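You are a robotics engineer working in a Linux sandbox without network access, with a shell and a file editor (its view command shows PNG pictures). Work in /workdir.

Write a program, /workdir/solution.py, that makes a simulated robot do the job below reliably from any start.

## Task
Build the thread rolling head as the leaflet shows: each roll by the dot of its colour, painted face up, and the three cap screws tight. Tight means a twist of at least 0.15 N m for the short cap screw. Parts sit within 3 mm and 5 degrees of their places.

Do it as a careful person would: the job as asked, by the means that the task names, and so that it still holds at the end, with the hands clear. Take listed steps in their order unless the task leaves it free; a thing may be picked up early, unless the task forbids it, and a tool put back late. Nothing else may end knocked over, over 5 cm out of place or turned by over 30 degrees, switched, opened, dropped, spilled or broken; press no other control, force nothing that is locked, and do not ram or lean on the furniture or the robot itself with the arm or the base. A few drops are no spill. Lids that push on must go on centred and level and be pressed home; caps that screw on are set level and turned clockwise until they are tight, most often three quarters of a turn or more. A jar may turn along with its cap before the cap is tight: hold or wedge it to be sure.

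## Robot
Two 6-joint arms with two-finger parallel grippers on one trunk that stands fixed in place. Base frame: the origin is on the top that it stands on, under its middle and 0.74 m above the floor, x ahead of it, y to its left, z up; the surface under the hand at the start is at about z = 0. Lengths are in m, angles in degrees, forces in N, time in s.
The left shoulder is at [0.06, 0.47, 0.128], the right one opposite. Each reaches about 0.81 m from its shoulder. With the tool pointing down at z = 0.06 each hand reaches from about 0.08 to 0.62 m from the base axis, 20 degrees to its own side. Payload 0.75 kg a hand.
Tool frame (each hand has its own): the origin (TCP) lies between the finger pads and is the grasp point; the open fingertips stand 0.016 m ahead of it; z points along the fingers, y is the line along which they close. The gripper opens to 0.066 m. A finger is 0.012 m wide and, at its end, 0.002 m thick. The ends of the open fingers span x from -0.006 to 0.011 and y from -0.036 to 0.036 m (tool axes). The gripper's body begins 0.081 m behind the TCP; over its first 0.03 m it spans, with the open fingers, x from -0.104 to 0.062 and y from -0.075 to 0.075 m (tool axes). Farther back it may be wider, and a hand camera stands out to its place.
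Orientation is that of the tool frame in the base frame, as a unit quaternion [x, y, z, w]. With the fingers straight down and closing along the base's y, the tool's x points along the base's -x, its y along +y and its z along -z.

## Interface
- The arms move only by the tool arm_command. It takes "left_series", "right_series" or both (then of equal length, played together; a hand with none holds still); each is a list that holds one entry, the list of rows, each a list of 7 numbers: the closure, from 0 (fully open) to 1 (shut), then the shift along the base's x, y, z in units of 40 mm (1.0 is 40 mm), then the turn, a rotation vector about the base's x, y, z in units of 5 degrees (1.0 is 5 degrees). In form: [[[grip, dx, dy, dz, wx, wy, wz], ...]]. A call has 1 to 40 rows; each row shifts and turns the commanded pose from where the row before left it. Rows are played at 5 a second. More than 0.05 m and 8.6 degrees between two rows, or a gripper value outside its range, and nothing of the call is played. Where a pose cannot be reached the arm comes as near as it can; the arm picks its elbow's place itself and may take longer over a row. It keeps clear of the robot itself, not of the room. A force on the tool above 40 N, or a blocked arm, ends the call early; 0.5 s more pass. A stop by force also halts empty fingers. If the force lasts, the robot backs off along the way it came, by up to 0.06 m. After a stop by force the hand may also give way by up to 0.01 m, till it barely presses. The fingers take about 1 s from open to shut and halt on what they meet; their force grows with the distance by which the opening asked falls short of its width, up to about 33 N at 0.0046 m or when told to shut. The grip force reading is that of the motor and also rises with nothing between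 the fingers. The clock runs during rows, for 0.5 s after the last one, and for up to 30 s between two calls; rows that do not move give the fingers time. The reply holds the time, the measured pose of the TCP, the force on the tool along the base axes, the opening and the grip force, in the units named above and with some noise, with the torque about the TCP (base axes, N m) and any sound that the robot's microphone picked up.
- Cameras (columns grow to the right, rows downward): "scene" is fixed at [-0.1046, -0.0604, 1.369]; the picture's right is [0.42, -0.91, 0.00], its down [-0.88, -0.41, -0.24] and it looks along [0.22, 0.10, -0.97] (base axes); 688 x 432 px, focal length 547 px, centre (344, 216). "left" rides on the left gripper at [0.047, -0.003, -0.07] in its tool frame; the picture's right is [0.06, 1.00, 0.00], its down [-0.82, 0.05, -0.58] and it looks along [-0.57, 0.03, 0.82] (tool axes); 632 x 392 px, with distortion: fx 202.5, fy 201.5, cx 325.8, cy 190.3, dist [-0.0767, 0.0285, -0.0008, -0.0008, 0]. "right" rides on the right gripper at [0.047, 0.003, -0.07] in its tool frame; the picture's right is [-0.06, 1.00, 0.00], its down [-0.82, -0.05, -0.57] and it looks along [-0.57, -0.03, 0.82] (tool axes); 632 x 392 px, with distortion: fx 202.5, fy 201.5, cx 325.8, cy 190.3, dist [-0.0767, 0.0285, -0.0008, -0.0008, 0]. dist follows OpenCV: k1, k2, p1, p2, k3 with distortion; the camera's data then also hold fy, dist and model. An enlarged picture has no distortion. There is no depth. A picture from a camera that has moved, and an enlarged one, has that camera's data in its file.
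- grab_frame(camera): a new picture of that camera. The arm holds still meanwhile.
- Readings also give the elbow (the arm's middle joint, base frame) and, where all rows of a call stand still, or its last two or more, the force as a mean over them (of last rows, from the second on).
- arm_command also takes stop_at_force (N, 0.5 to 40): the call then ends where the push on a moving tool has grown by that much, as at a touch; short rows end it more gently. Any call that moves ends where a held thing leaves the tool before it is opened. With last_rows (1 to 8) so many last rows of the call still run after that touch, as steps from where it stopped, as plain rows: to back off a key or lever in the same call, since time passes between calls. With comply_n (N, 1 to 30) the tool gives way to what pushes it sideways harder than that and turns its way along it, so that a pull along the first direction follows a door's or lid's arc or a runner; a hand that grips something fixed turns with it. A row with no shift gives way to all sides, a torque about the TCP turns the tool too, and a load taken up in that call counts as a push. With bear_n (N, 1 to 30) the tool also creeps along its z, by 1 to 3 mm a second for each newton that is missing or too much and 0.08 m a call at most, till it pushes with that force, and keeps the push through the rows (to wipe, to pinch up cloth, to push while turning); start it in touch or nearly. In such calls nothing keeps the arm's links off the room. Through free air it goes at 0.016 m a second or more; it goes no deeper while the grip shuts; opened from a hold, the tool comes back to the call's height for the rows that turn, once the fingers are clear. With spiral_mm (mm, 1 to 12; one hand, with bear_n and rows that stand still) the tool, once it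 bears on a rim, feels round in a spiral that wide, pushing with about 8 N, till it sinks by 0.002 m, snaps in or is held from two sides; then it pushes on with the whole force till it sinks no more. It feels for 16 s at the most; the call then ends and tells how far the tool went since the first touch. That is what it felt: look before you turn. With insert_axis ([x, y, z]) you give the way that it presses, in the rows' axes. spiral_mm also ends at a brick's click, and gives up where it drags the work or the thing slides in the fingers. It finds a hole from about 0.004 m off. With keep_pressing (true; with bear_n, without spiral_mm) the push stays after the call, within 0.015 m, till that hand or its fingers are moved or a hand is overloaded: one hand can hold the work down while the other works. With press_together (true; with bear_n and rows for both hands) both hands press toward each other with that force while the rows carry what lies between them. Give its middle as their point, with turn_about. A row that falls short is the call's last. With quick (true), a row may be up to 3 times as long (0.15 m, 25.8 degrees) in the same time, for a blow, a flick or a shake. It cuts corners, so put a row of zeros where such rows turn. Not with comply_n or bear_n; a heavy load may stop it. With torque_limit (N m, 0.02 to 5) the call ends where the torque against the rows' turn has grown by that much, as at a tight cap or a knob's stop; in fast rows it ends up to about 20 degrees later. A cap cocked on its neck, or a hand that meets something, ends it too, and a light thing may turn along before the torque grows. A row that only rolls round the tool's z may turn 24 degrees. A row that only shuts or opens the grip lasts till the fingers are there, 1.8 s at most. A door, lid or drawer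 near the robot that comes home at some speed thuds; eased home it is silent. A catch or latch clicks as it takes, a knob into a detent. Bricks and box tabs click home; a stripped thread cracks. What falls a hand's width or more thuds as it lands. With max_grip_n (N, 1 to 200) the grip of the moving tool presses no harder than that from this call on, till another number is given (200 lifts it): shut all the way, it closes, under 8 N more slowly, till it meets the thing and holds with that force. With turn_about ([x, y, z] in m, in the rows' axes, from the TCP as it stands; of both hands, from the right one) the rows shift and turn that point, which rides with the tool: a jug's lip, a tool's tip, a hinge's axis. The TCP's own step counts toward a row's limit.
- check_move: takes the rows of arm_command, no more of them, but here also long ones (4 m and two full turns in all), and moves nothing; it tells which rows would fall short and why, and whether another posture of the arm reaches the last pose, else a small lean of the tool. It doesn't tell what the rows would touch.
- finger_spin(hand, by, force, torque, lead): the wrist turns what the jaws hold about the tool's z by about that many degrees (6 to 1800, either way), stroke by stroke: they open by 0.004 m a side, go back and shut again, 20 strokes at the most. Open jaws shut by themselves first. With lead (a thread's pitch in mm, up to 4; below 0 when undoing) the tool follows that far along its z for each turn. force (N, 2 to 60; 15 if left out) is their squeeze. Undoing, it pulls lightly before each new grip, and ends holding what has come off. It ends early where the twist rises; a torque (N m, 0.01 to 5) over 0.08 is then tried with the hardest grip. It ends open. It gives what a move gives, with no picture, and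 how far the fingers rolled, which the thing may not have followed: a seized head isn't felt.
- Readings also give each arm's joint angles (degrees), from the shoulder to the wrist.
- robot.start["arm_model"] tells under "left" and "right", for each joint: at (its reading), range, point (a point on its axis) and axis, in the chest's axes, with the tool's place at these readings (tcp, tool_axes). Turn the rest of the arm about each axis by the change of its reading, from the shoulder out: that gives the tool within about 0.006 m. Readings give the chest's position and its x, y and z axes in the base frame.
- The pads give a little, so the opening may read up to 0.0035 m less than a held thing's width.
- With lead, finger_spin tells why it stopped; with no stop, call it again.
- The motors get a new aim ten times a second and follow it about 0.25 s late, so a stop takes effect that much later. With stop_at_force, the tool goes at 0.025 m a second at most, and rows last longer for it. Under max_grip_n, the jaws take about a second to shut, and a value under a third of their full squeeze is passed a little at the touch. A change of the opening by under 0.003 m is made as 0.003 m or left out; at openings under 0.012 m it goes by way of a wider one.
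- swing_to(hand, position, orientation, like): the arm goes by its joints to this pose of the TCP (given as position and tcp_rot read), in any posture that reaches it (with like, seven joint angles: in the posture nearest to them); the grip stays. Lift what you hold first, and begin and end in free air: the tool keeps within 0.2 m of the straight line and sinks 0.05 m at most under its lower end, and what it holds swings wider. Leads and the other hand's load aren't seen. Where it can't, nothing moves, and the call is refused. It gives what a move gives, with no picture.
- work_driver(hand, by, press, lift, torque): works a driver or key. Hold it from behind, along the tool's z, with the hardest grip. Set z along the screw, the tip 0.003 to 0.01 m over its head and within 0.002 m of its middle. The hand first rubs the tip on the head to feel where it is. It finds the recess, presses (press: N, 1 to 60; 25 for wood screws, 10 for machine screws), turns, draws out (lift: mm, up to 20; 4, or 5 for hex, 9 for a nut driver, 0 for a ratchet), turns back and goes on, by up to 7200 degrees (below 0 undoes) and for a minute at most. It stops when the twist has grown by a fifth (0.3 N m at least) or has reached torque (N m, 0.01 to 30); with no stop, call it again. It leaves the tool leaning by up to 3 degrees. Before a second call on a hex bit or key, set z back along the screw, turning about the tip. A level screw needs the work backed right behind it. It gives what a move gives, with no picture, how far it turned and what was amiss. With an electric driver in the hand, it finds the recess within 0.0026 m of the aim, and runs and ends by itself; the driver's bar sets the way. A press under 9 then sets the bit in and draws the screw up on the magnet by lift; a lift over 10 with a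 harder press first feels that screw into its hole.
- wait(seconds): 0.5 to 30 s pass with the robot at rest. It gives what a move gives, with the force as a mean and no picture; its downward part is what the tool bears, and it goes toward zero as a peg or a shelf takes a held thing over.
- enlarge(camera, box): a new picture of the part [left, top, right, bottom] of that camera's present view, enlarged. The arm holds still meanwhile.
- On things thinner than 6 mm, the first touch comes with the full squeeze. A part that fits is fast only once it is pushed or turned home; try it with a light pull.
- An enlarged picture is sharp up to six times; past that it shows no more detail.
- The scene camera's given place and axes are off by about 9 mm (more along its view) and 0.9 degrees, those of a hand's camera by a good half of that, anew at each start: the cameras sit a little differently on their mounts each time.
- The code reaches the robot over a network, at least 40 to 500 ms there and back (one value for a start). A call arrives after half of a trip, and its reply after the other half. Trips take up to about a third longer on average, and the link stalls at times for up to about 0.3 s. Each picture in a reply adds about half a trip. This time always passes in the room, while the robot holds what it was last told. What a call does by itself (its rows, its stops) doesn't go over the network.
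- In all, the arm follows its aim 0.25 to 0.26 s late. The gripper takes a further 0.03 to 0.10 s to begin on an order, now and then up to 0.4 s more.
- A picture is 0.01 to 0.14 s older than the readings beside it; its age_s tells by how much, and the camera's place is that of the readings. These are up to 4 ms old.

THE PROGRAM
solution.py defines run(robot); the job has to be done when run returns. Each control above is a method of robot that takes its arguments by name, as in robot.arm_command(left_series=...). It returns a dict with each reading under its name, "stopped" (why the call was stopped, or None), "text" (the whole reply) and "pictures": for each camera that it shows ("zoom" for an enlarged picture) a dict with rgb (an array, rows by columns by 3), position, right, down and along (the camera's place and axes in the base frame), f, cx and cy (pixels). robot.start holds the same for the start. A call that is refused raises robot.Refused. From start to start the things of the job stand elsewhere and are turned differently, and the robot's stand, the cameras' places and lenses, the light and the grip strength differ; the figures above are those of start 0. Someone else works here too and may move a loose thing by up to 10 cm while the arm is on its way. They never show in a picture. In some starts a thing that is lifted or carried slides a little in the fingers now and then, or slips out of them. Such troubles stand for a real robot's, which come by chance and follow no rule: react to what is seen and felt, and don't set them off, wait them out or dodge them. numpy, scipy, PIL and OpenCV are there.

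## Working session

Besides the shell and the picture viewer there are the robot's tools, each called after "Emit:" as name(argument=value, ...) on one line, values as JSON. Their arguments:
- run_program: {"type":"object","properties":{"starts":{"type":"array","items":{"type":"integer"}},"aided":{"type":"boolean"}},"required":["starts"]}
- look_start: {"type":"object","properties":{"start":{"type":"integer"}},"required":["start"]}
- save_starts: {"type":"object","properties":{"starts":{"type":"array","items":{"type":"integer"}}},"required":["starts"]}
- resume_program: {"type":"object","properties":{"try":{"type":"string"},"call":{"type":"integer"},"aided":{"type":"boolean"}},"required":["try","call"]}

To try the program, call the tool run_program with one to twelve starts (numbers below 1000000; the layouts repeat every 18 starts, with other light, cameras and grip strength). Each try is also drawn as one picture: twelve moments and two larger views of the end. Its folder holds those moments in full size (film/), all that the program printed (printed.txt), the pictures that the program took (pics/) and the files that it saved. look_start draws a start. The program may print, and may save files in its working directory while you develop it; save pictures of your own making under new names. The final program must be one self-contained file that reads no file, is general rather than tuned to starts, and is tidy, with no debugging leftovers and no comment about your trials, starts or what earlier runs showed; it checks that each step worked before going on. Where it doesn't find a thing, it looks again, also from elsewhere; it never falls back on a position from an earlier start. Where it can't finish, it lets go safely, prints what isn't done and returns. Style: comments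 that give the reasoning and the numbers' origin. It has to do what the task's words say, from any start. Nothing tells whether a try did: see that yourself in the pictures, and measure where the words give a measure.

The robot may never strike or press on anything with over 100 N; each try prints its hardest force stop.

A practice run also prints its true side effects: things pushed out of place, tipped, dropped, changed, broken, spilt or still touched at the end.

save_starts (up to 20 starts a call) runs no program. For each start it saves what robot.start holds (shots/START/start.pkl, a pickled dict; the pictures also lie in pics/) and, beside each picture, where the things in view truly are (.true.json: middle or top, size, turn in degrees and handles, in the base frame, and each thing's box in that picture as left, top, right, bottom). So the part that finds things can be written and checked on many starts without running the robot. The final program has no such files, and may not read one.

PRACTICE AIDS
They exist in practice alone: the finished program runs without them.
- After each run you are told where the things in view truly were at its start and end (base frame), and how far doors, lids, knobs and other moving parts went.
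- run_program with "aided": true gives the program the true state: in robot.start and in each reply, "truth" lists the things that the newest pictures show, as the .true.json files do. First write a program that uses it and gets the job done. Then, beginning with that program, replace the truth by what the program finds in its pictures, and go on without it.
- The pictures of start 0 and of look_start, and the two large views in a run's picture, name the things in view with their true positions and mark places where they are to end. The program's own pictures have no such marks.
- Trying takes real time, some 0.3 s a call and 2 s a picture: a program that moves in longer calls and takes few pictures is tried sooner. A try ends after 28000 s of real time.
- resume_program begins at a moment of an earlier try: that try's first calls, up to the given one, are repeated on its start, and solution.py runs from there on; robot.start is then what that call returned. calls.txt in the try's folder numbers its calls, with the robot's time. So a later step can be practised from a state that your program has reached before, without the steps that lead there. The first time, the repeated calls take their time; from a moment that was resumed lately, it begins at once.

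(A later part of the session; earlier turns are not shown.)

```bash
cd /workdir; cat src/p0*.py src/p1*.py
```

```text
import itertools
from functools import cached_property

import cv2
import numpy as np
from scipy.optimize import least_squares
from scipy.spatial import ConvexHull
from scipy.spatial.transform import Rotation

# Lengths are in m and angles in rad throughout; MM and DEG only make numbers readable.
MM = 0.001
DEG = np.pi / 180
EX, EY, EZ = np.eye(3)


class Trouble(Exception):
    """A step did not work; the caller may look again and repeat it."""


# ---------------------------------------------------------------- small geometry

def unit(v):
    v = np.asarray(v, float)
    return v / np.maximum(np.linalg.norm(v, axis=-1, keepdims=True), 1e-12)


def length(v):
    return np.linalg.norm(v, axis=-1)


def wrap(a):
    return (a + np.pi) % (2 * np.pi) - np.pi


def turn(v):
    """Rotation matrix of a rotation vector."""
    return Rotation.from_rotvec(v).as_matrix()


def rotvec(R):
    return Rotation.from_matrix(R).as_rotvec()


def about(axis, angle):
    """Rotation matrices about one axis, for an angle or an array of angles."""
    return turn(np.multiply.outer(np.ravel(angle), axis)).reshape(np.shape(angle) + (3, 3))


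def heading(a):
    """Level unit vectors at the given angles from the base's x."""
    return np.stack([np.cos(a), np.sin(a), np.zeros_like(a)], -1)


def angle_between(a, b):
    return np.arccos(np.clip(np.sum(unit(a) * unit(b), -1), -1, 1))


def frame_along(z):
    """Some right-handed frame whose third column is z."""
    z = unit(z)
    x = unit(np.cross(EY if abs(z[1]) < 0.9 else EX, z))
    return np.stack([x, np.cross(z, x), z], -1)


class Pose:
    """A rigid placement: position p and rotation matrix R."""

    def __init__(self, p=(0, 0, 0), R=None):
        self.p = np.array(p, float)
        self.R = np.eye(3) if R is None else np.array(R, float)

    def __mul__(self, other):
        return Pose(self(other.p), self.R @ other.R)

    def __call__(self, points):
        return np.asarray(points) @ self.R.T + self.p

    def inverse(self):
        return Pose(-self.p @ self.R, self.R.T)

    def shifted(self, d):
        return Pose(self.p + d, self.R)

    def nudged(self, x):
        """Shifted by x[:3] and turned in place by x[3:], both along its own axes."""
        return self * Pose(x[:3], turn(x[3:]))

    def toward(self, other, t):
        return Pose(self.p + t * (other.p - self.p), turn(t * rotvec(other.R @ self.R.T)) @ self.R)

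    @property
    def axis(self):
        return self.R[:, 2]

    @property
    def yaw(self):
        return np.arctan2(self.R[1, 0], self.R[0, 0])


def flat(x, y, z=0.0, yaw=0.0):
    """A level pose."""
    return Pose((x, y, z), about(EZ, yaw))


def levelled(pose, height):
    """A thing that stands level, with the place that the pose gives it at that height."""
    top = pose(height * EZ)
    return flat(*top[:2], top[2] - height, pose.yaw)


def pointing(yaw, lean=0.0):
    """Tool rotation that points down with its -x side toward yaw, then leans its fingers toward
    that side by lean."""
    return about(EZ, yaw) @ about(EY, np.pi - np.asarray(lean))


class Solid:
    """A convex body, given by its corners; used for what hides what and what would touch what."""

    def __init__(self, corners, planes=None):
        self.corners = np.asarray(corners, float)
        if planes is None:
            planes = np.unique(ConvexHull(self.corners).equations.round(7), axis=0)
        self.planes = planes

    def at(self, pose):
        normals = self.planes[:, :3] @ pose.R.T
        return Solid(pose(self.corners), np.c_[normals, self.planes[:, 3] - normals @ pose.p])

    def gap(self, points):
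        """A lower bound of the points' distances from the solid, negative inside."""
        return (points @ self.planes[:, :3].T + self.planes[:, 3]).max(-1)

    def hides(self, eye, points, grow=0.0):
        """Which of the lines of sight from eye to the points pass through the solid."""
        outside = self.planes[:, :3] @ eye + self.planes[:, 3] - grow
        rate = (points - eye) @ self.planes[:, :3].T
        t = -outside / np.where(np.abs(rate) < 1e-12, 1e-12, rate)
        enter = np.where(rate < 0, t, 0).max(-1)
        leave = np.where(rate >= 0, t, 1).min(-1)
        return enter < np.minimum(leave, 1 - (1.5 * MM + 3 * grow) / length(points - eye))

    def with_shadow(self):
        """The solid with all that lies under it."""
        return Solid(np.vstack([self.corners, self.corners * (1, 1, 0) - 0.05 * EZ]))

    def skin(self, spacing=6 * MM):
        """Points all over the surface, about that far apart."""
        points = []
        for a, b, c in self.corners[ConvexHull(self.corners).simplices]:
            n = int(max(length(a - b), length(b - c), length(c - a)) / spacing * 1.5) + 1
            u, v = np.mgrid[:n + 1, :n + 1].reshape(2, -1) / n
            points.append((a + np.outer(u, b - a) + np.outer(v, c - a))[u + v <= 1 + 1e-9])
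        points = np.vstack(points)
        return points[np.unique(np.round(points / spacing), axis=0, return_index=True)[1]]


def rim(radius, z, centre=(0, 0), count=12):
    a = np.arange(count) * 2 * np.pi / count
    return radius * heading(a) + (centre[0], centre[1], z)


def drum(radius, z0, z1, centre=(0, 0), count=16):
    """An upright cylinder, in mm."""
    return Solid(np.vstack([rim(radius, z, centre, count) for z in (z0, z1)]) * MM)


def brick(xs, ys, zs):
    """A box between pairs of coordinates, in mm."""
    return Solid(np.array([(x, y, z) for x in xs for y in ys for z in zs]) * MM)


# ---------------------------------------------------------------- the arms

# The upper arm is cranked, 0.06 m aside on 0.30 m, so it leads the shoulder's reading by this.
CRANK = np.arctan2(0.06, 0.30)
# Joint ranges of robot.start["arm_model"] less a reserve. The elbow also stays off the stretched
# arm (11 degrees) and the wrist off its singular straight position.
JOINT_LOW = np.array([-172, -101, 28, -172, 8, -172]) * DEG
JOINT_HIGH = np.array([172, 68, 175, 172, 124, 172]) * DEG
# The robot keeps an arm from turning more than 77 degrees toward its trunk (check_move tells).
WAIST_INWARD = 76.7 * DEG
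# A planned pose keeps this far from all these limits, to leave room for corrections.
SPARE = np.array([1.2, 3, 7, 20, 4, 10]) * DEG
FULL_OPENING = 66 * MM
VIEW = (632, 392)                   # a hand camera's picture, in pixels
SQUEEZE = 4.5 * MM                  # the pads give by 3.5 mm at most
TIP = 16 * MM                       # the fingertips stand this far ahead of the TCP


class Arm:
    """One arm: its kinematics, their calibration, and moves that allow for joint friction.

    Poses that go in and out are true poses. The readings are motor angles; `offset` turns them
    into true joint angles, `base` is how the arm truly stands, and `mount` is the camera's true
    pose on the tool.
    """

    def __init__(self, robot, name):
        self.robot, self.name = robot, name
        start = robot.start
        model = start["arm_model"][name]
        points = np.array(model["point"])
        self.shoulder = points[1] + start["chest position"]
        self.links = length(np.diff([points[1], points[3], points[5], model["tcp"]], axis=0))
        # The left arm is the right one mirrored: waist and both rolls count the other way.
        way = np.sign(model["axis"][0][2])
        self.signs = np.array([way, 1, 1, way, 1, way])
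        self.low, self.high = JOINT_LOW.copy(), JOINT_HIGH.copy()
        (self.high if way > 0 else self.low)[0] = way * WAIST_INWARD
        self.offset, self.base = np.zeros(6), Pose()
        self.read(start)
        self.lens = start["pictures"][name]
        self.read_mount = self.nominal(self.q).inverse() * camera_pose(self.lens)
        self.mount = self.read_mount
        self.lose_aim()
        self.closure = 0.0
        self.held = None
        self.cast = None                # its camera's colour shift
        self.calibrated = False
        self.shunned = []               # readings at which something went wrong

    # ---- kinematics

    def chain(self, q):
        """Elbow, wrist, TCP, tool rotation and joint axes for joint angles q (..., 6)."""
        q = np.asarray(q)
        waist = about(EZ, q[..., 0])
        fore = waist @ about(EY, q[..., 1] + q[..., 2])
        rolled = fore @ about(EZ, q[..., 3])
        R = rolled @ about(EY, q[..., 4]) @ about(EZ, q[..., 5])
        elbow = self.shoulder + self.links[0] * (waist @ about(EY, q[..., 1] + CRANK))[..., 2]
        wrist = elbow + self.links[1] * fore[..., 2]
        axes = np.stack([waist[..., 2], waist[..., 1], waist[..., 1], fore[..., 2],
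                         rolled[..., 1], R[..., 2]], -2)
        return elbow, wrist, wrist + self.links[2] * R[..., 2], R, axes

    def nominal(self, q):
        return Pose(*self.chain(q)[2:4])

    def inverse(self, p, R):
        """Joint angles for TCP poses (..., 3) and (..., 3, 3), elbow up; NaN beyond the reach."""
        upper, fore, tool = self.links
        w = p - tool * R[..., 2] - self.shoulder
        span = length(w)
        waist = np.arctan2(w[..., 1], w[..., 0])
        slope = np.arctan2(length(w[..., :2]), w[..., 2])
        far = span >= upper + fore
        span = np.clip(span, 0.02, upper + fore - 1e-9)
        shoulder = slope - np.arccos((upper**2 + span**2 - fore**2) / (2 * upper * span)) - CRANK
        forearm = slope + np.arccos((fore**2 + span**2 - upper**2) / (2 * fore * span))
        M = np.swapaxes(about(EZ, waist) @ about(EY, forearm), -1, -2) @ R
        q = np.stack([waist, shoulder, forearm - shoulder, np.arctan2(M[..., 1, 2], M[..., 0, 2]),
                      np.arccos(np.clip(M[..., 2, 2], -1, 1)),
                      np.arctan2(M[..., 2, 1], -M[..., 2, 0])], -1)
        return np.where(far[..., None], np.nan, q)

    def true(self, q):
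        return self.base * self.nominal(q + self.offset)

    def solve(self, p, R, spare=0.0):
        """The readings at which the tool truly has these poses; NaN where it cannot."""
        q = self.inverse(self.base.inverse()(p), self.base.R.T @ R) - self.offset
        # A joint that has been pushed past a limit may stay there, or the arm could not get away.
        low, high = np.minimum(self.low, self.q - 0.2 * DEG), np.maximum(self.high, self.q + 0.2 * DEG)
        fine = np.all((q > low + spare) & (q < high - spare), -1)
        return np.where(fine[..., None], q, np.nan)

    def tools(self, q):
        """Positions and rotations of the tool for an array of readings."""
        _, _, p, R, _ = self.chain(q + self.offset)
        return self.base(p), self.base.R @ R

    def reaches(self, pose):
        return not np.isnan(self.solve(pose.p, pose.R)[0])

    @property
    def pose(self):
        return self.true(self.q)

    def calibrate(self, views):
        """Find the joints' offsets and the camera's mount from views of one resting thing, each
        the readings and the thing's pose as the camera saw it. Returns the thing's pose in the
        arm's own frame, and the misfit in units of a view's usual error (0.25 mm, 0.12 degrees)."""
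        first = self.nominal(views[0][0]) * self.read_mount * views[0][1]
        level, middle = flat(*first.p[:2], 0, first.yaw), 0.04 * EZ
        # How far each unknown may stray. The waist's offset cannot be told from a turned base.
        spread = np.r_[np.array([0.01, 0.6, 0.6, 2.5, 2, 2.5]) * DEG, 0.003, 0.003, 0.007, [0.5 * DEG] * 3,
                       0.1, 0.1, 0.003, 0.5 * DEG, 0.5 * DEG, 0.5]

        def misses(x):
            x = x * spread
            mount, thing = self.read_mount.nudged(x[6:12]), level.nudged(x[12:])
            seen = [self.nominal(q + x[:6]) * mount * pose for q, pose in views]
            return np.r_[np.ravel([[(s(middle) - thing(middle)) / (0.25 * MM),
                                    rotvec(s.R @ thing.R.T) / (0.12 * DEG)] for s in seen]), x / spread]

        best = least_squares(misses, least_squares(misses, np.zeros(18)).x, loss="soft_l1", f_scale=2)
        x = best.x * spread
        self.offset, self.mount = x[:6], self.read_mount.nudged(x[6:12])
        return level.nudged(x[12:]), np.sqrt(np.mean(best.fun[:-18]**2))

    # ---- readings

    def read(self, reply):
        """Take joint angles from a reply. Their own reading is rounded to 0.1 degree (0.9 mm at
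        the tool), so they are refined with the TCP and the elbow, which read to 0.1 mm."""
        get = lambda key: np.array(reply[f"{self.name}_{key}"], float)
        q = get("joint angles")[[0, 1, 3, 4, 5, 6]] * DEG * self.signs
        elbow, wrist, tcp, R, axes = self.chain(q)
        pivots = np.array([self.shoulder, self.shoulder, elbow, wrist, wrist, wrist])
        at_elbow = np.cross(axes, elbow - pivots) * (np.arange(6) < 2)[:, None]
        A = np.vstack([np.cross(axes, tcp - pivots).T / (0.08 * MM), at_elbow.T / (0.15 * MM),
                       axes.T / (0.06 * DEG), np.eye(6) / (0.04 * DEG)])
        b = np.r_[(get("position") - tcp) / (0.08 * MM), (get("elbow") - elbow) / (0.15 * MM),
                  rotvec(Rotation.from_quat(get("tcp_rot")).as_matrix() @ R.T) / (0.06 * DEG),
                  np.zeros(6)]
        self.q = q + np.linalg.lstsq(A, b, rcond=None)[0]
        self.opening = float(get("gripper_width"))
        self.force, self.torque = get("ft_force"), get("torque")
        self.reply = reply

    def angles_of(self, picture):
        """The readings at the moment of a picture; the arm creeps a little after a move."""
        tool = camera_pose(picture) * self.read_mount.inverse()
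        q = self.inverse(tool.p, tool.R)
        q = self.q + wrap(q - self.q)
        return q if np.all(np.abs(q - self.q) < 3 * DEG) else self.q

    # ---- moves

    def give(self, q):
        """How far each joint sags under the arm's weight, and its slack: how far its aim must lead
        it before friction lets it slide. Both grow with the levers of the links beyond the joint
        (in m); the factors are fitted to commanded and read angles of slow moves."""
        elbow, wrist, tcp, _, axes = self.chain(q)
        upper, fore, hand = (axes @ np.cross(EZ, link) for link in np.diff([self.shoulder, elbow, wrist, tcp], axis=0))
        on_elbow = 0.75 * fore[2] + 0.3 * hand[2]
        on_shoulder = upper[1] + on_elbow
        sag = np.array([0, 2.6 * on_shoulder, 3 * on_elbow, 3 * hand[3], 3 * hand[4], 0])
        slack = np.array([0.15, 0.1 + 1.7 * abs(on_shoulder), 0.36, 0.15, 0.17, 0.09])
        return sag * DEG, slack * DEG

    def lose_aim(self):
        """Where the robot's aim is not known, it is the one at which the arm would rest so."""
        self.aim = self.q - self.give(self.q)[0]

    def play(self, path, touching=False, pause=0):
        """Lead the joints through the readings in path, one row each. Each joint is aimed against
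        its sag, and ahead by its slack in its direction of travel."""
        rows, at, aim, way = [], self.q.copy(), self.aim, np.zeros(6)
        for q in list(path) + [None] * pause:
            new = aim
            if q is not None:
                moving = np.abs(q - at) > 0.01 * DEG
                way, at = np.where(moving, np.sign(q - at), way), np.where(moving, q, at)
                sag, slack = self.give(at)
                new = at - sag + way * slack
            a, b = self.nominal(aim), self.nominal(new)
            shift, spin = (b.p - a.p) / 0.04, rotvec(b.R @ a.R.T) / (5 * DEG)
            # A row may shift by 1.25 units and turn by 1.72, or by 4.8 if it only rolls.
            rolls = np.allclose(new[:5], aim[:5], atol=1e-7)
            parts = int(max(length(shift) / 1.24, length(spin) / (4.7 if rolls else 1.7))) + 1
            rows += [[float(self.closure), *(shift / parts).tolist(), *(spin / parts).tolist()]] * parts
            aim = new
        before = self.q  #DBG
        for i in range(0, len(rows), 40):
            self.read(self.robot.arm_command(**{self.name + "_series": [rows[i:i + 40]]}))
            stop, short = self.reply["stopped"], "out of reach" in self.reply["text"]
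            if stop or short:
                self.robot.say('STOP', stop, [l for l in self.reply['text'].split('\n') if 'reach' in l], self.q / DEG, at / DEG)  #DBG
                self.lose_aim()
                if short:
                    self.shunned.append(at)
                self.feel_load()
                raise Trouble(f"the {self.name} arm was stopped: {stop or 'out of reach'}")
        self.robot.note('play', self.name, at=at, aim=aim, q=self.q, before=before, way=way, touching=touching)  #DBG
        self.aim = aim
        # Half of what the joints ended up off is put down to their aims: a move's own scatter is as
        # large as the lasting error. In touch it is the work that holds a joint back.
        if not touching:
            self.aim = aim + 0.5 * np.abs(way) * (self.q - at)

    def between(self, a, b, step=35 * MM):
        """Rows from readings a to b along a straight line in joint space, easing in and out."""
        ts = np.linspace(0, 1, 9)[:, None]
        _, _, p, R, _ = self.chain(a + ts * (b - a))
        far = length(np.diff(p, axis=0)).max() * 8
        spin = length(rotvec(R[1:] @ np.swapaxes(R[:-1], 1, 2))).max() * 8
        count = int(max(far / step, spin / (7.6 * DEG))) + 1
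        pace = np.ones(count) if count < 3 else np.r_[0.5, np.ones(count - 1), 0.5]
        return list(a + (np.cumsum(pace) / pace.sum())[:, None] * (b - a))

    def line(self, goal, step=25 * MM, start=None):
        """Rows along a straight line of the tool to the pose goal."""
        start = start or self.pose
        count = int(max(length(goal.p - start.p) / step, length(rotvec(goal.R @ start.R.T)) / (7 * DEG))) + 1
        return self.through([start.toward(goal, (k + 1) / count) for k in range(count)])

    def through(self, poses):
        """Rows through these poses of the tool."""
        path = self.solve(np.array([x.p for x in poses]), np.array([x.R for x in poses]))
        if np.isnan(path).any():
            raise Trouble("a pose is out of reach")
        return list(path)

    def ease_to(self, goal, point=np.zeros(3), step=10 * MM, touching=False):
        """A slow straight move that is exact for a point of the tool frame.

        Every joint that moves stops about 0.1 degree off, so the waist and the wrist's joints stay
        as they are if they are nearly right; shoulder and elbow make up for the wrist.
        """
        path = np.array(self.line(goal, step))
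        idle = (np.abs(path - self.q).max(0) < 0.5 * DEG) & (np.arange(6) > 2)
        for q in path:
            place = self.true(q)(point)
            q[idle] = self.q[idle]
            now = self.true(q)(point)
            rates = np.array([self.true(q + 1e-5 * e)(point) - now for e in np.eye(6)[:3]]) / 1e-5
            q[:3] += np.linalg.solve(rates.T, place - now)
        if np.abs(path[:, 0] - self.q[0]).max() * length((goal(point) - self.shoulder)[:2]) < 0.9 * MM:
            path[:, 0] = self.q[0]
        path = [self.q, *path]
        # The first row only takes up the slack, the last is short, and the pause lets it settle.
        path.insert(-1, 0.25 * path[-2] + 0.75 * path[-1])
        path[0] = self.q + np.clip(path[1] - self.q, -0.011 * DEG, 0.011 * DEG)
        self.play(path, touching, pause=3)

    def off_by(self, goal, point=np.zeros(3)):
        return self.pose(point) - goal(point)

    def trim(self, goal, point, across):
        """Turn the waist till a point of the tool is that near to its goal's bearing. The waist
        rests while the tool moves up or down, so this lasts."""
        for _ in range(7):
            now, there = ((pose(point) - self.shoulder)[:2] for pose in (self.pose, goal))
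            angle = wrap(np.arctan2(*there[::-1]) - np.arctan2(*now[::-1]))
            self.robot.say('    trim', angle * length(now) / MM, self.off_by(goal, point) / MM)  #DBG
            if abs(angle) * length(now) < across:
                break
            self.play([self.q + angle * np.eye(6)[0]], pause=2)
            across *= 1.1

    def settle(self, goal, point, low, across):
        """Bring a point of the tool the last few mm to its goal: at most 1.3 mm higher, that much
        lower and that far aside. Each move scatters by about as much, so it may take several. The
        last is always downward, which is the most exact."""
        for leniency in np.linspace(1, 1.5, 6):
            off = self.off_by(goal, point) / leniency
            if -low < off[2] < 1.3 * MM and length(off[:2]) < across:
                break
            if off[2] < 0:
                self.ease_to(goal.shifted(4 * MM * EZ), point, 4 * MM)
            self.ease_to(goal, point, 4 * MM)
            self.robot.say('    settle', self.off_by(goal, point) / MM)  #DBG
            if length(self.off_by(goal, point)) > 9 * MM:
                raise Trouble(f"something is in the way of the {self.name} hand")

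    def roll_to(self, reading):
        """Roll the tool about its z alone, which goes three times as fast as other turns."""
        angle = reading - self.q[5]
        angles = np.linspace(0, angle, int(abs(angle) / (23 * DEG)) + 2)
        angles[0] = 0.02 * DEG * np.sign(angle)
        self.play(self.q + np.outer(angles, np.eye(6)[5]), touching=True)

    def roll_room(self):
        """The readings of the last joint between which the tool may roll where it is."""
        ends = self.q[5] + np.sort(self.reply[f"{self.name} joints allow a turn about the tool's z of"]) * DEG
        return np.clip(ends + (10 * DEG, -10 * DEG), -160 * DEG, 160 * DEG)

    def set_opening(self, opening):
        """Open or shut the fingers; they halt on what they meet."""
        self.closure = np.clip(1 - opening / FULL_OPENING, 0, 1)
        self.play([], pause=3)

    def feel_load(self):
        """Give the load up as lost if the fingers have shut farther than its width allows."""
        if self.held and self.opening < self.held.shape.width - SQUEEZE:
            self.held = None

    # ---- its camera

    def shoot(self, box):
        """An enlarged picture of the box (left, top, right, bottom), moved to fit the view."""
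        box, size = np.reshape(box, (2, 2)), np.array(VIEW)
        box = box - np.minimum(box[0], 0) - np.maximum(box[1] - size, 0)
        reply = self.robot.enlarge(camera=self.name, box=np.clip(box, 0, size).astype(int).ravel().tolist())
        return Shot(reply["pictures"]["zoom"], self)

    def shoot_at(self, points, margin):
        """An enlarged picture that holds the points with a margin around them."""
        v = (self.pose * self.mount).inverse()(np.atleast_2d(points))
        depth = np.maximum(v[:, 2:], 0.03)
        xy = np.clip(v[:, :2] / depth, -1.8, 1.8)
        r2 = np.sum(xy**2, 1, keepdims=True)
        k1, k2 = self.lens["dist"][:2]
        pixels = xy * (1 + k1 * r2 + k2 * r2**2) * self.lens["f"] + (self.lens["cx"], self.lens["cy"])
        pad = self.lens["f"] * margin / depth
        low, high = (pixels - pad).min(0), (pixels + pad).max(0)
        half = np.array(VIEW) / 2 * np.clip(((high - low) / VIEW).max(), 1 / 6, 1)  # sharp up to six times
        return self.shoot([(low + high) / 2 - half, (low + high) / 2 + half])


def camera_pose(picture):
    """A picture's given camera pose, with x right, y down and z along the view."""
    U, _, V = np.linalg.svd(np.array([picture["right"], picture["down"], picture["along"]]).T)
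    return Pose(picture["position"], U @ V)
```

```bash
cd /workdir; cat src/p2*.py src/p3*.py
```

```text
# ---------------------------------------------------------------- pictures

# Colours are handled as logarithms: brightness, red over green and blue over green. Exposure and
# colour cast then only add constants, which the green mat of the bench gives away.
MAT = np.array([0.0, -0.42, -0.20])         # the mat's own colour in neutral light
ANY, BRIGHTER, DARKER = np.zeros(3), np.array([1.0, 0, 0]), np.array([-1.0, 0, 0])


def opposed(v):
    """Red, green and blue as their mean, red less green and blue less green."""
    return np.dstack([v.mean(2), v[..., 0] - v[..., 1], v[..., 2] - v[..., 1]])


class View:
    """What a hand's camera would see with the tool at some pose."""

    def __init__(self, arm, tool):
        self.arm, self.opening, self.held = arm, arm.opening, arm.held
        self.f, self.size = arm.lens["f"], np.array(VIEW)
        self.centre = self.size / 2
        self.locate(tool)

    def locate(self, tool):
        self.tool, self.camera = tool, tool * self.arm.mount
        self.fingers = [s.at(tool) for s in fingers(self.opening)]
        self.load = [s.at(tool) for s in self.held.solids] if self.held else []
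        self.margin = (1.2 if self.arm.calibrated else 9) * MM      # round the fingers

    def project(self, points):
        v = (np.asarray(points) - self.camera.p) @ self.camera.R
        return v[..., :2] / np.maximum(v[..., 2:], 1e-3) * self.f + self.centre

    def rays(self, pixels):
        v = (np.asarray(pixels, float) - self.centre) / self.f
        return unit(np.concatenate([v, np.ones_like(v[..., :1])], -1) @ self.camera.R.T)

    def on_level(self, pixels, z):
        """Where the pixels' lines of sight meet the level z."""
        rays = self.rays(pixels)
        return self.camera.p + rays * (z - self.camera.p[2]) / np.minimum(rays[..., 2:], -0.05)

    def scale(self, point):
        """Pixels per metre at a point."""
        return self.f / max((point - self.camera.p) @ self.camera.axis, 0.02)

    def sees(self, points, solids=(), past_load=False):
        """Which points are in the picture and not hidden by the hand, its load or the solids."""
        pixels = self.project(points)
        seen = np.all((pixels > 3) & (pixels < self.size - 4), -1)
        for solid in self.fingers + ([] if past_load else self.load):
            seen &= ~solid.hides(self.camera.p, points, self.margin)
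        for solid in solids:
            seen &= ~solid.hides(self.camera.p, points)
        return seen

    def sees_end(self, shape, pose):
        """Whether the camera has a fair view of one end face of a turned part."""
        eye = pose.inverse()(self.camera.p) - shape.middle
        return abs(eye[2]) - shape.middle[2] > 0.3 * length(eye)

    def visible(self, shape, pose, solids=(), past_load=False):
        """The visible edge points of a shape, and their share of its outline."""
        outline = shape.outline(pose.inverse()(self.camera.p))
        seen = self.sees(pose(outline[:, 0]), list(solids) + [s.at(pose) for s in shape.hiding], past_load)
        return outline[seen], seen.mean()


class Shot(View):
    """An enlarged picture of a hand's camera."""

    def __init__(self, picture, arm):
        self.q = arm.angles_of(picture)
        super().__init__(arm, arm.true(self.q))
        self.f, self.centre = picture["f"], np.array([picture["cx"], picture["cy"]]) - 0.5
        smooth = cv2.GaussianBlur(np.asarray(picture["rgb"], np.float32), (0, 0), 0.9) + 8
        self.size = np.array(smooth.shape[1::-1])
        self.colours = opposed(np.log(smooth))
        _, red, blue = self.balance()
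        # Edges are located on plain values: in logarithms they would shift toward the dark side.
        self.plain = opposed(smooth / np.exp(np.float32([red, 0, blue])))
        self.rgb = picture["rgb"]; self.fits = []; arm.robot.shot(self)  #DBG

    def balance(self):
        """Shift the colours so that the mat gets its own; keep the last shift if little is seen."""
        sample = self.colours[::4, ::4].reshape(-1, 3)
        known = self.arm.cast
        c = sample - (0 if known is None else known)
        wide = 0.22 if known is None else 0.10
        mat = (np.abs(c[:, 1] - MAT[1]) < wide) & (np.abs(c[:, 2] - MAT[2]) < wide) & (sample[:, 0] > 3.9)
        if mat.mean() > 0.1:
            shift = np.median(sample[mat], 0) - MAT
            self.arm.cast = shift if known is None else np.r_[shift[0], 0.8 * known[1:] + 0.2 * shift[1:]]
        cast = np.float32([4.8, 0, 0] if self.arm.cast is None else self.arm.cast)
        self.colours -= cast
        return cast

    def sample(self, pixels, image=None):
        pixels = np.atleast_3d(np.float32(pixels))
        return cv2.remap(self.colours if image is None else image, pixels[..., 0], pixels[..., 1],
                         cv2.INTER_LINEAR, borderMode=cv2.BORDER_REPLICATE)

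    def share(self, paint, points, solids=(), past_load=False):
        """The share of the points in view that have this colour; NaN if hardly any are in view."""
        seen = self.sees(points, solids, past_load)
        if seen.mean() < 0.25:
            return np.nan
        return is_paint(paint, self.sample(self.project(points[seen])[None])[0]).mean()

    def mask(self, paint, solids=()):
        """The pixels of one colour, but for those on the hand, its load and the solids."""
        free = np.ones(self.size[::-1], np.uint8)
        for solid in self.fingers + self.load + list(solids):
            front = solid.corners[(solid.corners - self.camera.p) @ self.camera.axis > 0.015]
            if len(front):
                hull = cv2.convexHull(np.clip(self.project(front), -9000, 9000).astype(np.int32))
                cv2.fillConvexPoly(free, hull, 0)
        free = cv2.distanceTransform(free, cv2.DIST_L2, 3) > self.scale(self.tool.p) * self.margin
        return is_paint(paint, self.colours) & free

    def blobs(self, mask, z, least, most):
        """Connected patches of a mask, as they would lie on the level z, if their area (mm^2) fits."""
        count, labels, stats, _ = cv2.connectedComponentsWithStats(mask.astype(np.uint8))
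        found = []
        for i in np.flatnonzero(stats[1:, 4] >= 12) + 1:
            x, y, w, h, _ = stats[i]
            pixels = np.argwhere(labels[y:y + h, x:x + w] == i)[:, ::-1] + (x, y)
            points = self.on_level(pixels, z)
            depth = (points - self.camera.p) @ self.camera.axis
            areas = depth**3 / self.f**2 / max(self.camera.p[2] - z, 0.01) / MM**2
            if least <= areas.sum() <= most:
                found.append(Blob(points, areas, pixels))
        return found


class Blob:
    def __init__(self, points, areas, pixels):
        self.points, self.pixels, self.area = points, pixels, areas.sum()
        self.centre = areas @ points / self.area
        spread, axes = np.linalg.eigh(np.cov(points[:, :2].T, aweights=areas))
        self.width, self.length = np.sqrt(12 * np.maximum(spread, 0))   # of a rectangle that wide
        self.yaw = np.arctan2(axes[1, 1], axes[0, 1])


def is_paint(paint, colours):
    """The colour classes, with brightness counted from the mat's."""
    light, red, blue = np.moveaxis(colours, -1, 0)
    if paint == "red":
        return (red > 0.5) & (red - blue > 0.5) & (blue > -0.5) & (light > -0.9)
    if paint == "yellow":
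        return (blue < -0.5) & (red > -0.03) & (red < 0.55) & (light > -0.6)
    if paint == "blue":
        return (blue > 0.27) & (blue - red > 0.55) & (light > -0.8)
    if paint == "grey":
        return (np.abs(red) < 0.2) & (blue > -0.14) & (blue < 0.22) & (light > -0.6)
    if paint == "pale":
        return (np.abs(red) < 0.2) & (blue > -0.14) & (blue < 0.22) & (light > -0.1)
    if paint == "black":
        return light < -0.7
    mat = (np.abs(red - MAT[1]) < 0.17) & (np.abs(blue - MAT[2]) < 0.14) & (light > -0.7)
    return mat if paint == "mat" else ~mat


# ---------------------------------------------------------------- fitting shapes to edges
# An outline is an array of edge points, each of four rows: place, tangent, outward direction and
# the change of colour to expect on the way out (zero: any).

def circle(radius, z, centre=(0, 0), change=ANY, count=24):
    """A level circle, in mm."""
    a = (np.arange(count) + 0.5) * 2 * np.pi / count
    out = heading(a)
    return np.stack([(radius * out + (centre[0], centre[1], z)) * MM, heading(a + np.pi / 2), out,
                     np.broadcast_to(change, out.shape)], 1)


def stretch(a, b, out, change=ANY, count=8):
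    """A straight edge, in mm."""
    a, b = np.array(a, float), np.array(b, float)
    places = (a + ((np.arange(count) + 0.5) / count)[:, None] * (b - a)) * MM
    return np.stack(np.broadcast_arrays(places, unit(b - a), unit(out), change), 1)


def polygon(corners, z, change=ANY, spacing=4.0):
    """A level polygon with its corners counter-clockwise, in mm."""
    corners = np.c_[corners, np.full(len(corners), z)]
    return np.vstack([stretch(a, b, np.cross(b - a, EZ), change, int(length(b - a) / spacing) + 1)
                      for a, b in zip(corners, np.roll(corners, -1, 0))])


def silhouette(profile, eye, change=ANY):
    """The contour that a turned part shows to an eye (in m, in the part's frame). The profile
    lists radius and height (in mm) from the middle of its underside to the middle of its top."""
    profile, eye, edges = np.array(profile, float), eye / MM, []
    steps = unit(np.diff(profile, axis=0))
    for (r, z), before, after in zip(profile[1:], steps, steps[1:]):
        if before[0] * after[1] <= before[1] * after[0]:
            continue                                    # a hollow corner shows no contour
        ring = circle(r, z, change=change, count=int(3 * r) + 12)
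        normals = [dz * ring[:, 2] - dr * EZ for dr, dz in (before, after)]
        faces = [np.sum(n * (eye - ring[:, 0] / MM), 1) > 0 for n in normals]
        ring[:, 2] = unit(normals[0] + normals[1])
        edges.append(ring[faces[0] != faces[1]])
    for (r, z0), (r1, z1) in zip(profile, profile[1:]):
        if r == r1 and r < length(eye[:2]):
            sides = heading(np.arctan2(eye[1], eye[0]) + np.array([1, -1]) * np.arccos(r / length(eye[:2])))
            count = int((z1 - z0) / 1.5 * length(unit(eye)[:2])) + 1
            edges += [stretch(r * s + z0 * EZ, r * s + z1 * EZ, s, change, count) for s in sides]
    return np.vstack(edges)


def trace(shot, pose, outline):
    """An outline's pixels and their outward normals."""
    points = pose(outline[:, 0])
    pixels = shot.project(points)
    along, out = (shot.project(points + 1e-4 * outline[:, k] @ pose.R.T) - pixels for k in (1, 2))
    normals = unit(along[:, ::-1] * (1, -1))
    return pixels, normals * np.where(np.sum(normals * out, 1) < 0, -1, 1)[:, None]


def steepness(shot, pixels, normals, changes, offsets):
    """How fast the colour changes as expected at offsets along the normals, per pixel and as a
    share of the brightness there."""
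    line = pixels[:, None] + offsets[:, None] * normals[:, None]
    ahead, behind = (shot.sample(line + side * normals[:, None], shot.plain) for side in (1, -1))
    change = (ahead - behind) / (ahead + behind)[..., :1].mean(1, keepdims=True)
    return np.where(changes.any(1)[:, None], np.einsum("ijk,ik->ij", change, changes), length(change))


EDGE = 0.022        # a change per pixel that stands well clear of the pictures' grain


def votes(shot, places, normals, changes, step):
    """How well the picture's edges, give or take step pixels, agree with each of many placings
    (n, m, 2) of an outline."""
    blurred = cv2.GaussianBlur(shot.colours, (0, 0), step / 2)
    change = shot.sample(places + normals * step, blurred) - shot.sample(places - normals * step, blurred)
    strength = np.where(changes.any(1), np.sum(change * changes, -1), length(change))
    return np.clip(strength, -0.1, 0.3).mean(1)


def best_shift(shot, pose, outline, reach):
    """The shift in the picture, by up to reach, at which most edges agree with an outline."""
    pixels, normals = trace(shot, pose, outline)
    scale = shot.scale(pose(outline[:, 0].mean(0)))
    step = max(1.5, reach * scale / 16)
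    grid = np.arange(-reach * scale, reach * scale + step / 2, step)
    shifts = np.stack(np.meshgrid(grid, grid), -1).reshape(-1, 2)
    nearness = 1 - 0.1 * length(shifts) / (reach * scale)
    return shifts[np.argmax(votes(shot, pixels + shifts[:, None], normals, outline[:, 3], step) * nearness)]


def painted_right(shot, shape, pose, solids, in_hand):
    """Whether the end that a roll shows has its paint if it is the top, and none if it is not."""
    top = pose.inverse()(shot.camera.p)[2] > shape.middle[2]
    if not shape.paint or not shot.sees_end(shape, pose):
        return True
    share = shot.share(shape.paint, pose(rim(shape.width / 3, shape.height * top)), solids, in_hand)
    return not (share < 0.25 if top else share > 0.25)


def fit(shot, shape, start, sigma, reach=2 * MM, search=0.0, solids=(), in_hand=False):
    """Move a shape from the pose start until its outline lies on the picture's edges.

    sigma says how far it may stray along and about the base's axes (in hand: the tool's). reach
    is how far off an edge may be at first, search how far to look for the shape as a whole before
    that. The solids may hide pieces of it.
    """
    sigma, pivot = np.asarray(sigma, float), start(shape.middle)
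    axes = shot.tool.R if in_hand else np.eye(3)

    def placed(x):
        R = turn(axes @ x[3:])
        return Pose(pivot + axes @ x[:3] + R @ (start.p - pivot), R @ start.R)

    def misses(x):
        return np.sum((shot.project(placed(x)(outline[:, 0])) - targets) * normals, 1)

    def improved(x, weights, soft):
        """One Gauss-Newton step toward the targets; misses above soft (px) count for little."""
        base = misses(x)
        J = np.stack([(misses(x + 1e-5 * e) - base) / 1e-5 for e in np.eye(6)], 1)
        step = np.zeros(6)
        for k in range(4):
            w = weights / (1 + ((base + J @ step) / (soft * (2 if k == 0 else 1)))**2) / max(soft, 1)**2
            step = -np.linalg.solve(J.T @ (J * w[:, None]) + np.diag(sigma**-2), J.T @ (w * base) + x / sigma**2)
        return x + step

    x, scale = np.zeros(6), shot.scale(pivot)
    for width in [0] * bool(search) + list(np.geomspace(max(reach * scale, 2.5), max(0.4 * MM * scale, 2.0), 4)):
        outline, seen = shot.visible(shape, placed(x), solids, in_hand)
        if len(outline) < 8:
            return Thing(shape, start, 0.0, seen)
        pixels, normals = trace(shot, placed(x), outline)
        if not width:
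            targets = pixels + best_shift(shot, start, outline, search)
            x = improved(x, 1e3, 30)
            continue
        # Each edge point goes for the steepest change near it, located between the samples.
        offsets = np.arange(-width, width + 0.25, 0.5)
        steep = steepness(shot, pixels, normals, outline[:, 3], offsets)
        peak = (steep[:, 1:-1] >= steep[:, :-2]) & (steep[:, 1:-1] >= steep[:, 2:])
        liking = np.sqrt(np.maximum(steep[:, 1:-1], 0)) * peak * np.exp(-0.5 * (offsets[1:-1] / width)**2)
        k, i = np.argmax(liking, 1) + 1, np.arange(len(outline))
        a, b, c = steep[i, k - 1], steep[i, k], steep[i, k + 1]
        offset = offsets[k] + 0.5 * np.clip(0.5 * (a - c) / np.minimum(a - 2 * b + c, -1e-9), -1, 1)
        weights = np.clip(b / EDGE - 0.4, 0, 1) * peak[i, k - 1]
        targets = pixels + offset[:, None] * normals
        x = improved(x, weights, width / 3)
    good = weights * (np.abs(misses(x)) < max(1.0, 0.3 * MM * scale))
    good *= painted_right(shot, shape, placed(x), solids, in_hand)
    shot.fits.append((shot.project(placed(x)(outline[:, 0])), good))  #DBG
    return Thing(shape, placed(x), good.mean(), seen, scale, outline[good > 0.5, 0])


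# ---------------------------------------------------------------- shapes
# Sizes are in mm, measured on close pictures. Each part's frame has its origin in the middle of
# its underside and z up, as the part sits in the finished head.

def taper(*sections):
    """A solid through rectangles, each given as z, (x from, to), (y from, to), in mm."""
    return Solid(np.array([(x, y, z) for z, xs, ys in sections for x in xs for y in ys]) * MM)


# The hand in the tool frame. The fingers close in toward their tips, so that is where they pinch.
FINGER = taper((16, (-2, 9), (0, 2.5)), (-35, (-24, 24), (4, 24)), (-52, (-30, 28), (6, 28)),
               (-81, (-22, 22), (8, 28)))
PINCH = np.array([3.0, 0, 13]) * MM
HAND = [brick((-24, 24), (-75, 75), (-111, -79)),           # the rail
        brick((20, 64), (-12, 12), (-90, -64)),             # the camera
        brick((-110, -20), (-26, 26), (-140, -88)),         # the housing opposite it
        drum(38, -240, -110, count=8)]                      # the wrist


def fingers(opening):
    return [FINGER.at(Pose(side * opening / 2 * EY, np.diag([1, side, 1]))) for side in (1, -1)]


class Shape:
    """What a kind of thing looks like and what room it takes.

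    top and under are the edges on its upper and lower faces, profile is that of a turned part
    (contour: how its colour differs from the mat's), and hiding are solids that may hide its own
    edges. A part to be handled has the width that the fingers grip, at the height grip. paint is
    the colour of a roll's top.
    """

    def __init__(self, name, solids, top=(), under=(), profile=None, contour=ANY, hiding=(), width=0, grip=0,
                 paint=None):
        self.name, self.solids, self.hiding = name, list(solids), list(hiding)
        self.top, self.under = (np.vstack([np.zeros((0, 4, 3)), *edges]) for edges in (top, under))
        self.profile, self.contour, self.paint = profile, contour, paint
        self.width, self.grip = width * MM, grip * MM * EZ
        self.corners = np.vstack([s.corners for s in self.solids])
        self.height = self.corners[:, 2].max()
        self.middle = self.height / 2 * EZ

    def outline(self, eye):
        edges = [self.top[self.top[:, 0, 2] < eye[2]], self.under[self.under[:, 0, 2] > eye[2]]]
        return np.vstack(edges + ([silhouette(self.profile, eye, self.contour)] if self.profile else []))

    @cached_property
    def skin(self):
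        return np.vstack([s.skin(5 * MM) for s in self.solids])


class Thing:
    """A shape at a pose. If it comes from a picture, proof are the points of its outline that lie
    on real edges, support is their share of the visible ones, seen the share that is visible, and
    scale the pixels per metre."""

    def __init__(self, shape, pose, support=0.0, seen=0.0, scale=0.0, proof=np.zeros((0, 3))):
        self.shape, self.pose, self.support, self.seen, self.proof = shape, pose, support, seen, proof
        self.quality = support**2 * seen * scale
        self.centre = pose(shape.middle)

    @cached_property
    def corners(self):
        return self.pose(self.shape.corners)

    @cached_property
    def solids(self):
        return [s.at(self.pose) for s in self.shape.solids]

    @cached_property
    def obstacles(self):
        """Its solids down to the bench: what is clear of these can go straight up."""
        return [s.with_shadow() for s in self.solids]


BODY_TOP, POST_TOP = 34.0, 69.2
JOURNAL, SPINDLE_LENGTH, RING_HEIGHT, ROLL_HEIGHT, PLATE_TOP, SHANK = 13.0, 61.0, 8.5, 26.0, 8.0, 20.0
BLOCK_TOP, BLOCK_FLOOR = 22.0, 5.0
THIRDS = np.arange(3) * 2 * np.pi / 3
PAINTS = ("red", "blue", "yellow")      # the dots, counter-clockwise from the body's x
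DOTS, SEATS, POSTS = (r * heading(THIRDS)[:, :2] for r in (49, 28, -45))
# The way from grey or green toward each colour: brightness, red less green, blue less green.
TOWARD = {"red": unit([0, 1, 0.1]), "blue": unit([0, -0.3, 1]), "yellow": unit([0.3, 0.4, -0.9]),
          "grey": unit([0, 0.9, 0.4])}

BODY = Shape("body", [drum(57, 0, BODY_TOP)] + [drum(7.7, BODY_TOP, POST_TOP, c) for c in POSTS],
             top=[circle(55.85, BODY_TOP, count=72), circle(12.8, BODY_TOP, change=BRIGHTER)]
             + [circle(6.0, BODY_TOP, c, -TOWARD[paint]) for c, paint in zip(DOTS, PAINTS)]
             + [circle(6.05, BODY_TOP, c, BRIGHTER) for c in SEATS]
             + [circle(r, POST_TOP, c, change) for c in POSTS for r, change in ((7.5, DARKER), (4.85, BRIGHTER))],
             hiding=[drum(8, BODY_TOP, POST_TOP - 1, c) for c in POSTS])

SPINDLE = Shape("spindle", [drum(7, JOURNAL, 48), drum(5, 0, SPINDLE_LENGTH)],
                top=[circle(3.8, SPINDLE_LENGTH)], under=[circle(3.8, 0)],
                profile=[(0, 0), (3.8, 0), (4.9, 1.1), (4.9, 13), (6.2, 13), (6.9, 13.7), (6.9, 47.3), (6.2, 48),
                         (4.9, 48), (4.9, 59.9), (3.8, 61), (0, 61)],
                hiding=[drum(6.7, 14, 47), drum(4.7, 1.5, 59.5)], width=13.8, grip=35)

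RING = Shape("ring", [drum(13, 0, RING_HEIGHT)],
             top=[circle(12.5, RING_HEIGHT, change=-TOWARD["yellow"], count=40),
                  circle(8.0, RING_HEIGHT, change=TOWARD["yellow"], count=40)],
             width=25.8, grip=5.5)

ROLLS = [Shape(paint + " roll", [drum(18, 0, ROLL_HEIGHT)],
               top=[circle(15.45, ROLL_HEIGHT, change=-TOWARD[paint], count=48),
                    circle(8.5, ROLL_HEIGHT, change=TOWARD[paint], count=40)],
               under=[circle(7.2, 0, change=BRIGHTER, count=40)],
               profile=[(0, 0), (15.6, 0), (17.9, 2.5), (17.9, 23.5), (15.6, 26), (0, 26)],
               contour=-TOWARD["grey"], width=35.8, grip=17, paint=paint) for paint in PAINTS]

# A flat corner beside each spindle's hole, a blunt one round each screw's.
PLATE_CORNERS = np.array([(about(EZ, a + b) @ (x, y, 0))[:2] for a in THIRDS for b, x, y in
                          ((0, 40.1, 0), (np.pi / 3, 53.9, -6), (np.pi / 3, 55.55, 0), (np.pi / 3, 53.9, 6))])
PLATE = Shape("plate", [Solid(np.array([(*c, z) for c in PLATE_CORNERS for z in (0, PLATE_TOP)]) * MM),
                        drum(18.2, PLATE_TOP, 22)],
              top=[polygon(PLATE_CORNERS, PLATE_TOP, DARKER)] + [circle(4.75, PLATE_TOP, c, BRIGHTER) for c in POSTS]
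              + [circle(5.45, PLATE_TOP, c, BRIGHTER) for c in SEATS],
              profile=[(0, PLATE_TOP), (18.1, PLATE_TOP), (18.1, 22), (0, 22)], contour=BRIGHTER,
              hiding=[drum(17.6, PLATE_TOP + 0.5, 21.5)], width=36.2, grip=15.5)

SCREW = Shape("screw", [drum(6.6, SHANK, 28), drum(4, 0, SHANK)],
              profile=[(0, 0), (2.4, 0), (3.75, 1.5), (3.75, 20), (6.1, 20), (6.45, 20.3), (6.45, 27.6), (6.05, 28),
                       (0, 28)],
              contour=BRIGHTER, hiding=[drum(6.2, 20.4, 27.5), drum(3.5, 1.5, 20)], width=12.9, grip=24)


def block(name, half, holes, more=()):
    """A block with clipped corners, 44 mm wide; holes are its places for parts, along its x."""
    corners = [(half, -19), (half, 19), (half - 3, 22), (3 - half, 22),
               (-half, 19), (-half, -19), (3 - half, -22), (half - 3, -22)]
    shape = Shape(name, [brick((-half, half), (-22, 22), (0, BLOCK_TOP)), *more], [polygon(corners, BLOCK_TOP, DARKER)])
    shape.half, shape.holes = half * MM, [Pose(np.array([x, 0, BLOCK_FLOOR]) * MM) for x in holes]
    return shape


SPINDLE_BLOCK = block("spindle block", 65.8, (-44, 0, 44))
# The hex key stands in a tube at the +x end, its handle across the block; it may lean a little.
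KEY = np.array([66, 0, 116]) * MM
SCREW_BLOCK = block("screw block", 87.8, (-66, -22, 22),
                    [drum(8, BLOCK_TOP, 105, (66, 0)), brick((54, 78), (-39, 39), (104, 126))])
# The leaflet leans back from its front edge (along y) on a stand.
LEAFLET = Shape("leaflet", [taper((0, (-3, 200), (-225, 225)), (3, (-3, 200), (-225, 225)), (260, (170, 200), (-225, 225)))])
# Until the bench has been seen, anything up to the key's height may stand anywhere on it, and the
# leaflet right behind that.
UNSEEN = Shape("unseen", [brick((-200, 900), (-900, 900), (0, 130)),
                          taper((0, (430, 900), (-900, 900)), (400, (690, 900), (-900, 900)))])
# The robot's own trunk, and the stand of either arm.
TRUNK = Shape("trunk", [drum(62, 0, 600, count=8)])
STAND = Shape("arm's stand", [drum(112, 0, 15, count=12), drum(75, 0, 130, count=8)])


def resting(shape, place, yaw=0.0, tilt=0.0):
    """The pose of a shape that rests on the bench with its middle over place, its top tilted
    toward yaw."""
    R = about(EZ, yaw) @ about(EY, tilt)
    middle = R @ shape.middle
    return Pose((place[0] - middle[0], place[1] - middle[1], -(shape.corners @ R[2]).min()), R)


SCREW_TILT = 81 * DEG       # a lying screw rests on the rim of its head and on its tip


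def lying(pose):
    return abs(pose.axis[2]) < 0.5


def upright_at(shape, place):
    """The poses in which a part can stand at a place."""
    return [resting(shape, place, yaw) for yaw in np.arange(4 if shape is PLATE else 1) * 30 * DEG]


def lying_at(shape, place, step=45 * DEG):
    """The poses in which a part can lie on its side at a place."""
    yaws = [] if shape in (RING, PLATE) else np.arange(0, 359 * DEG, step)
    return [resting(shape, place, yaw, SCREW_TILT if shape is SCREW else np.pi / 2) for yaw in yaws]


def overturned_at(shape, place):
    """The poses in which a part can stand on its head at a place, if that makes a difference."""
    return [] if shape in (RING, SPINDLE) else [resting(shape, place, pose.yaw, np.pi) for pose in upright_at(shape, place)]
```

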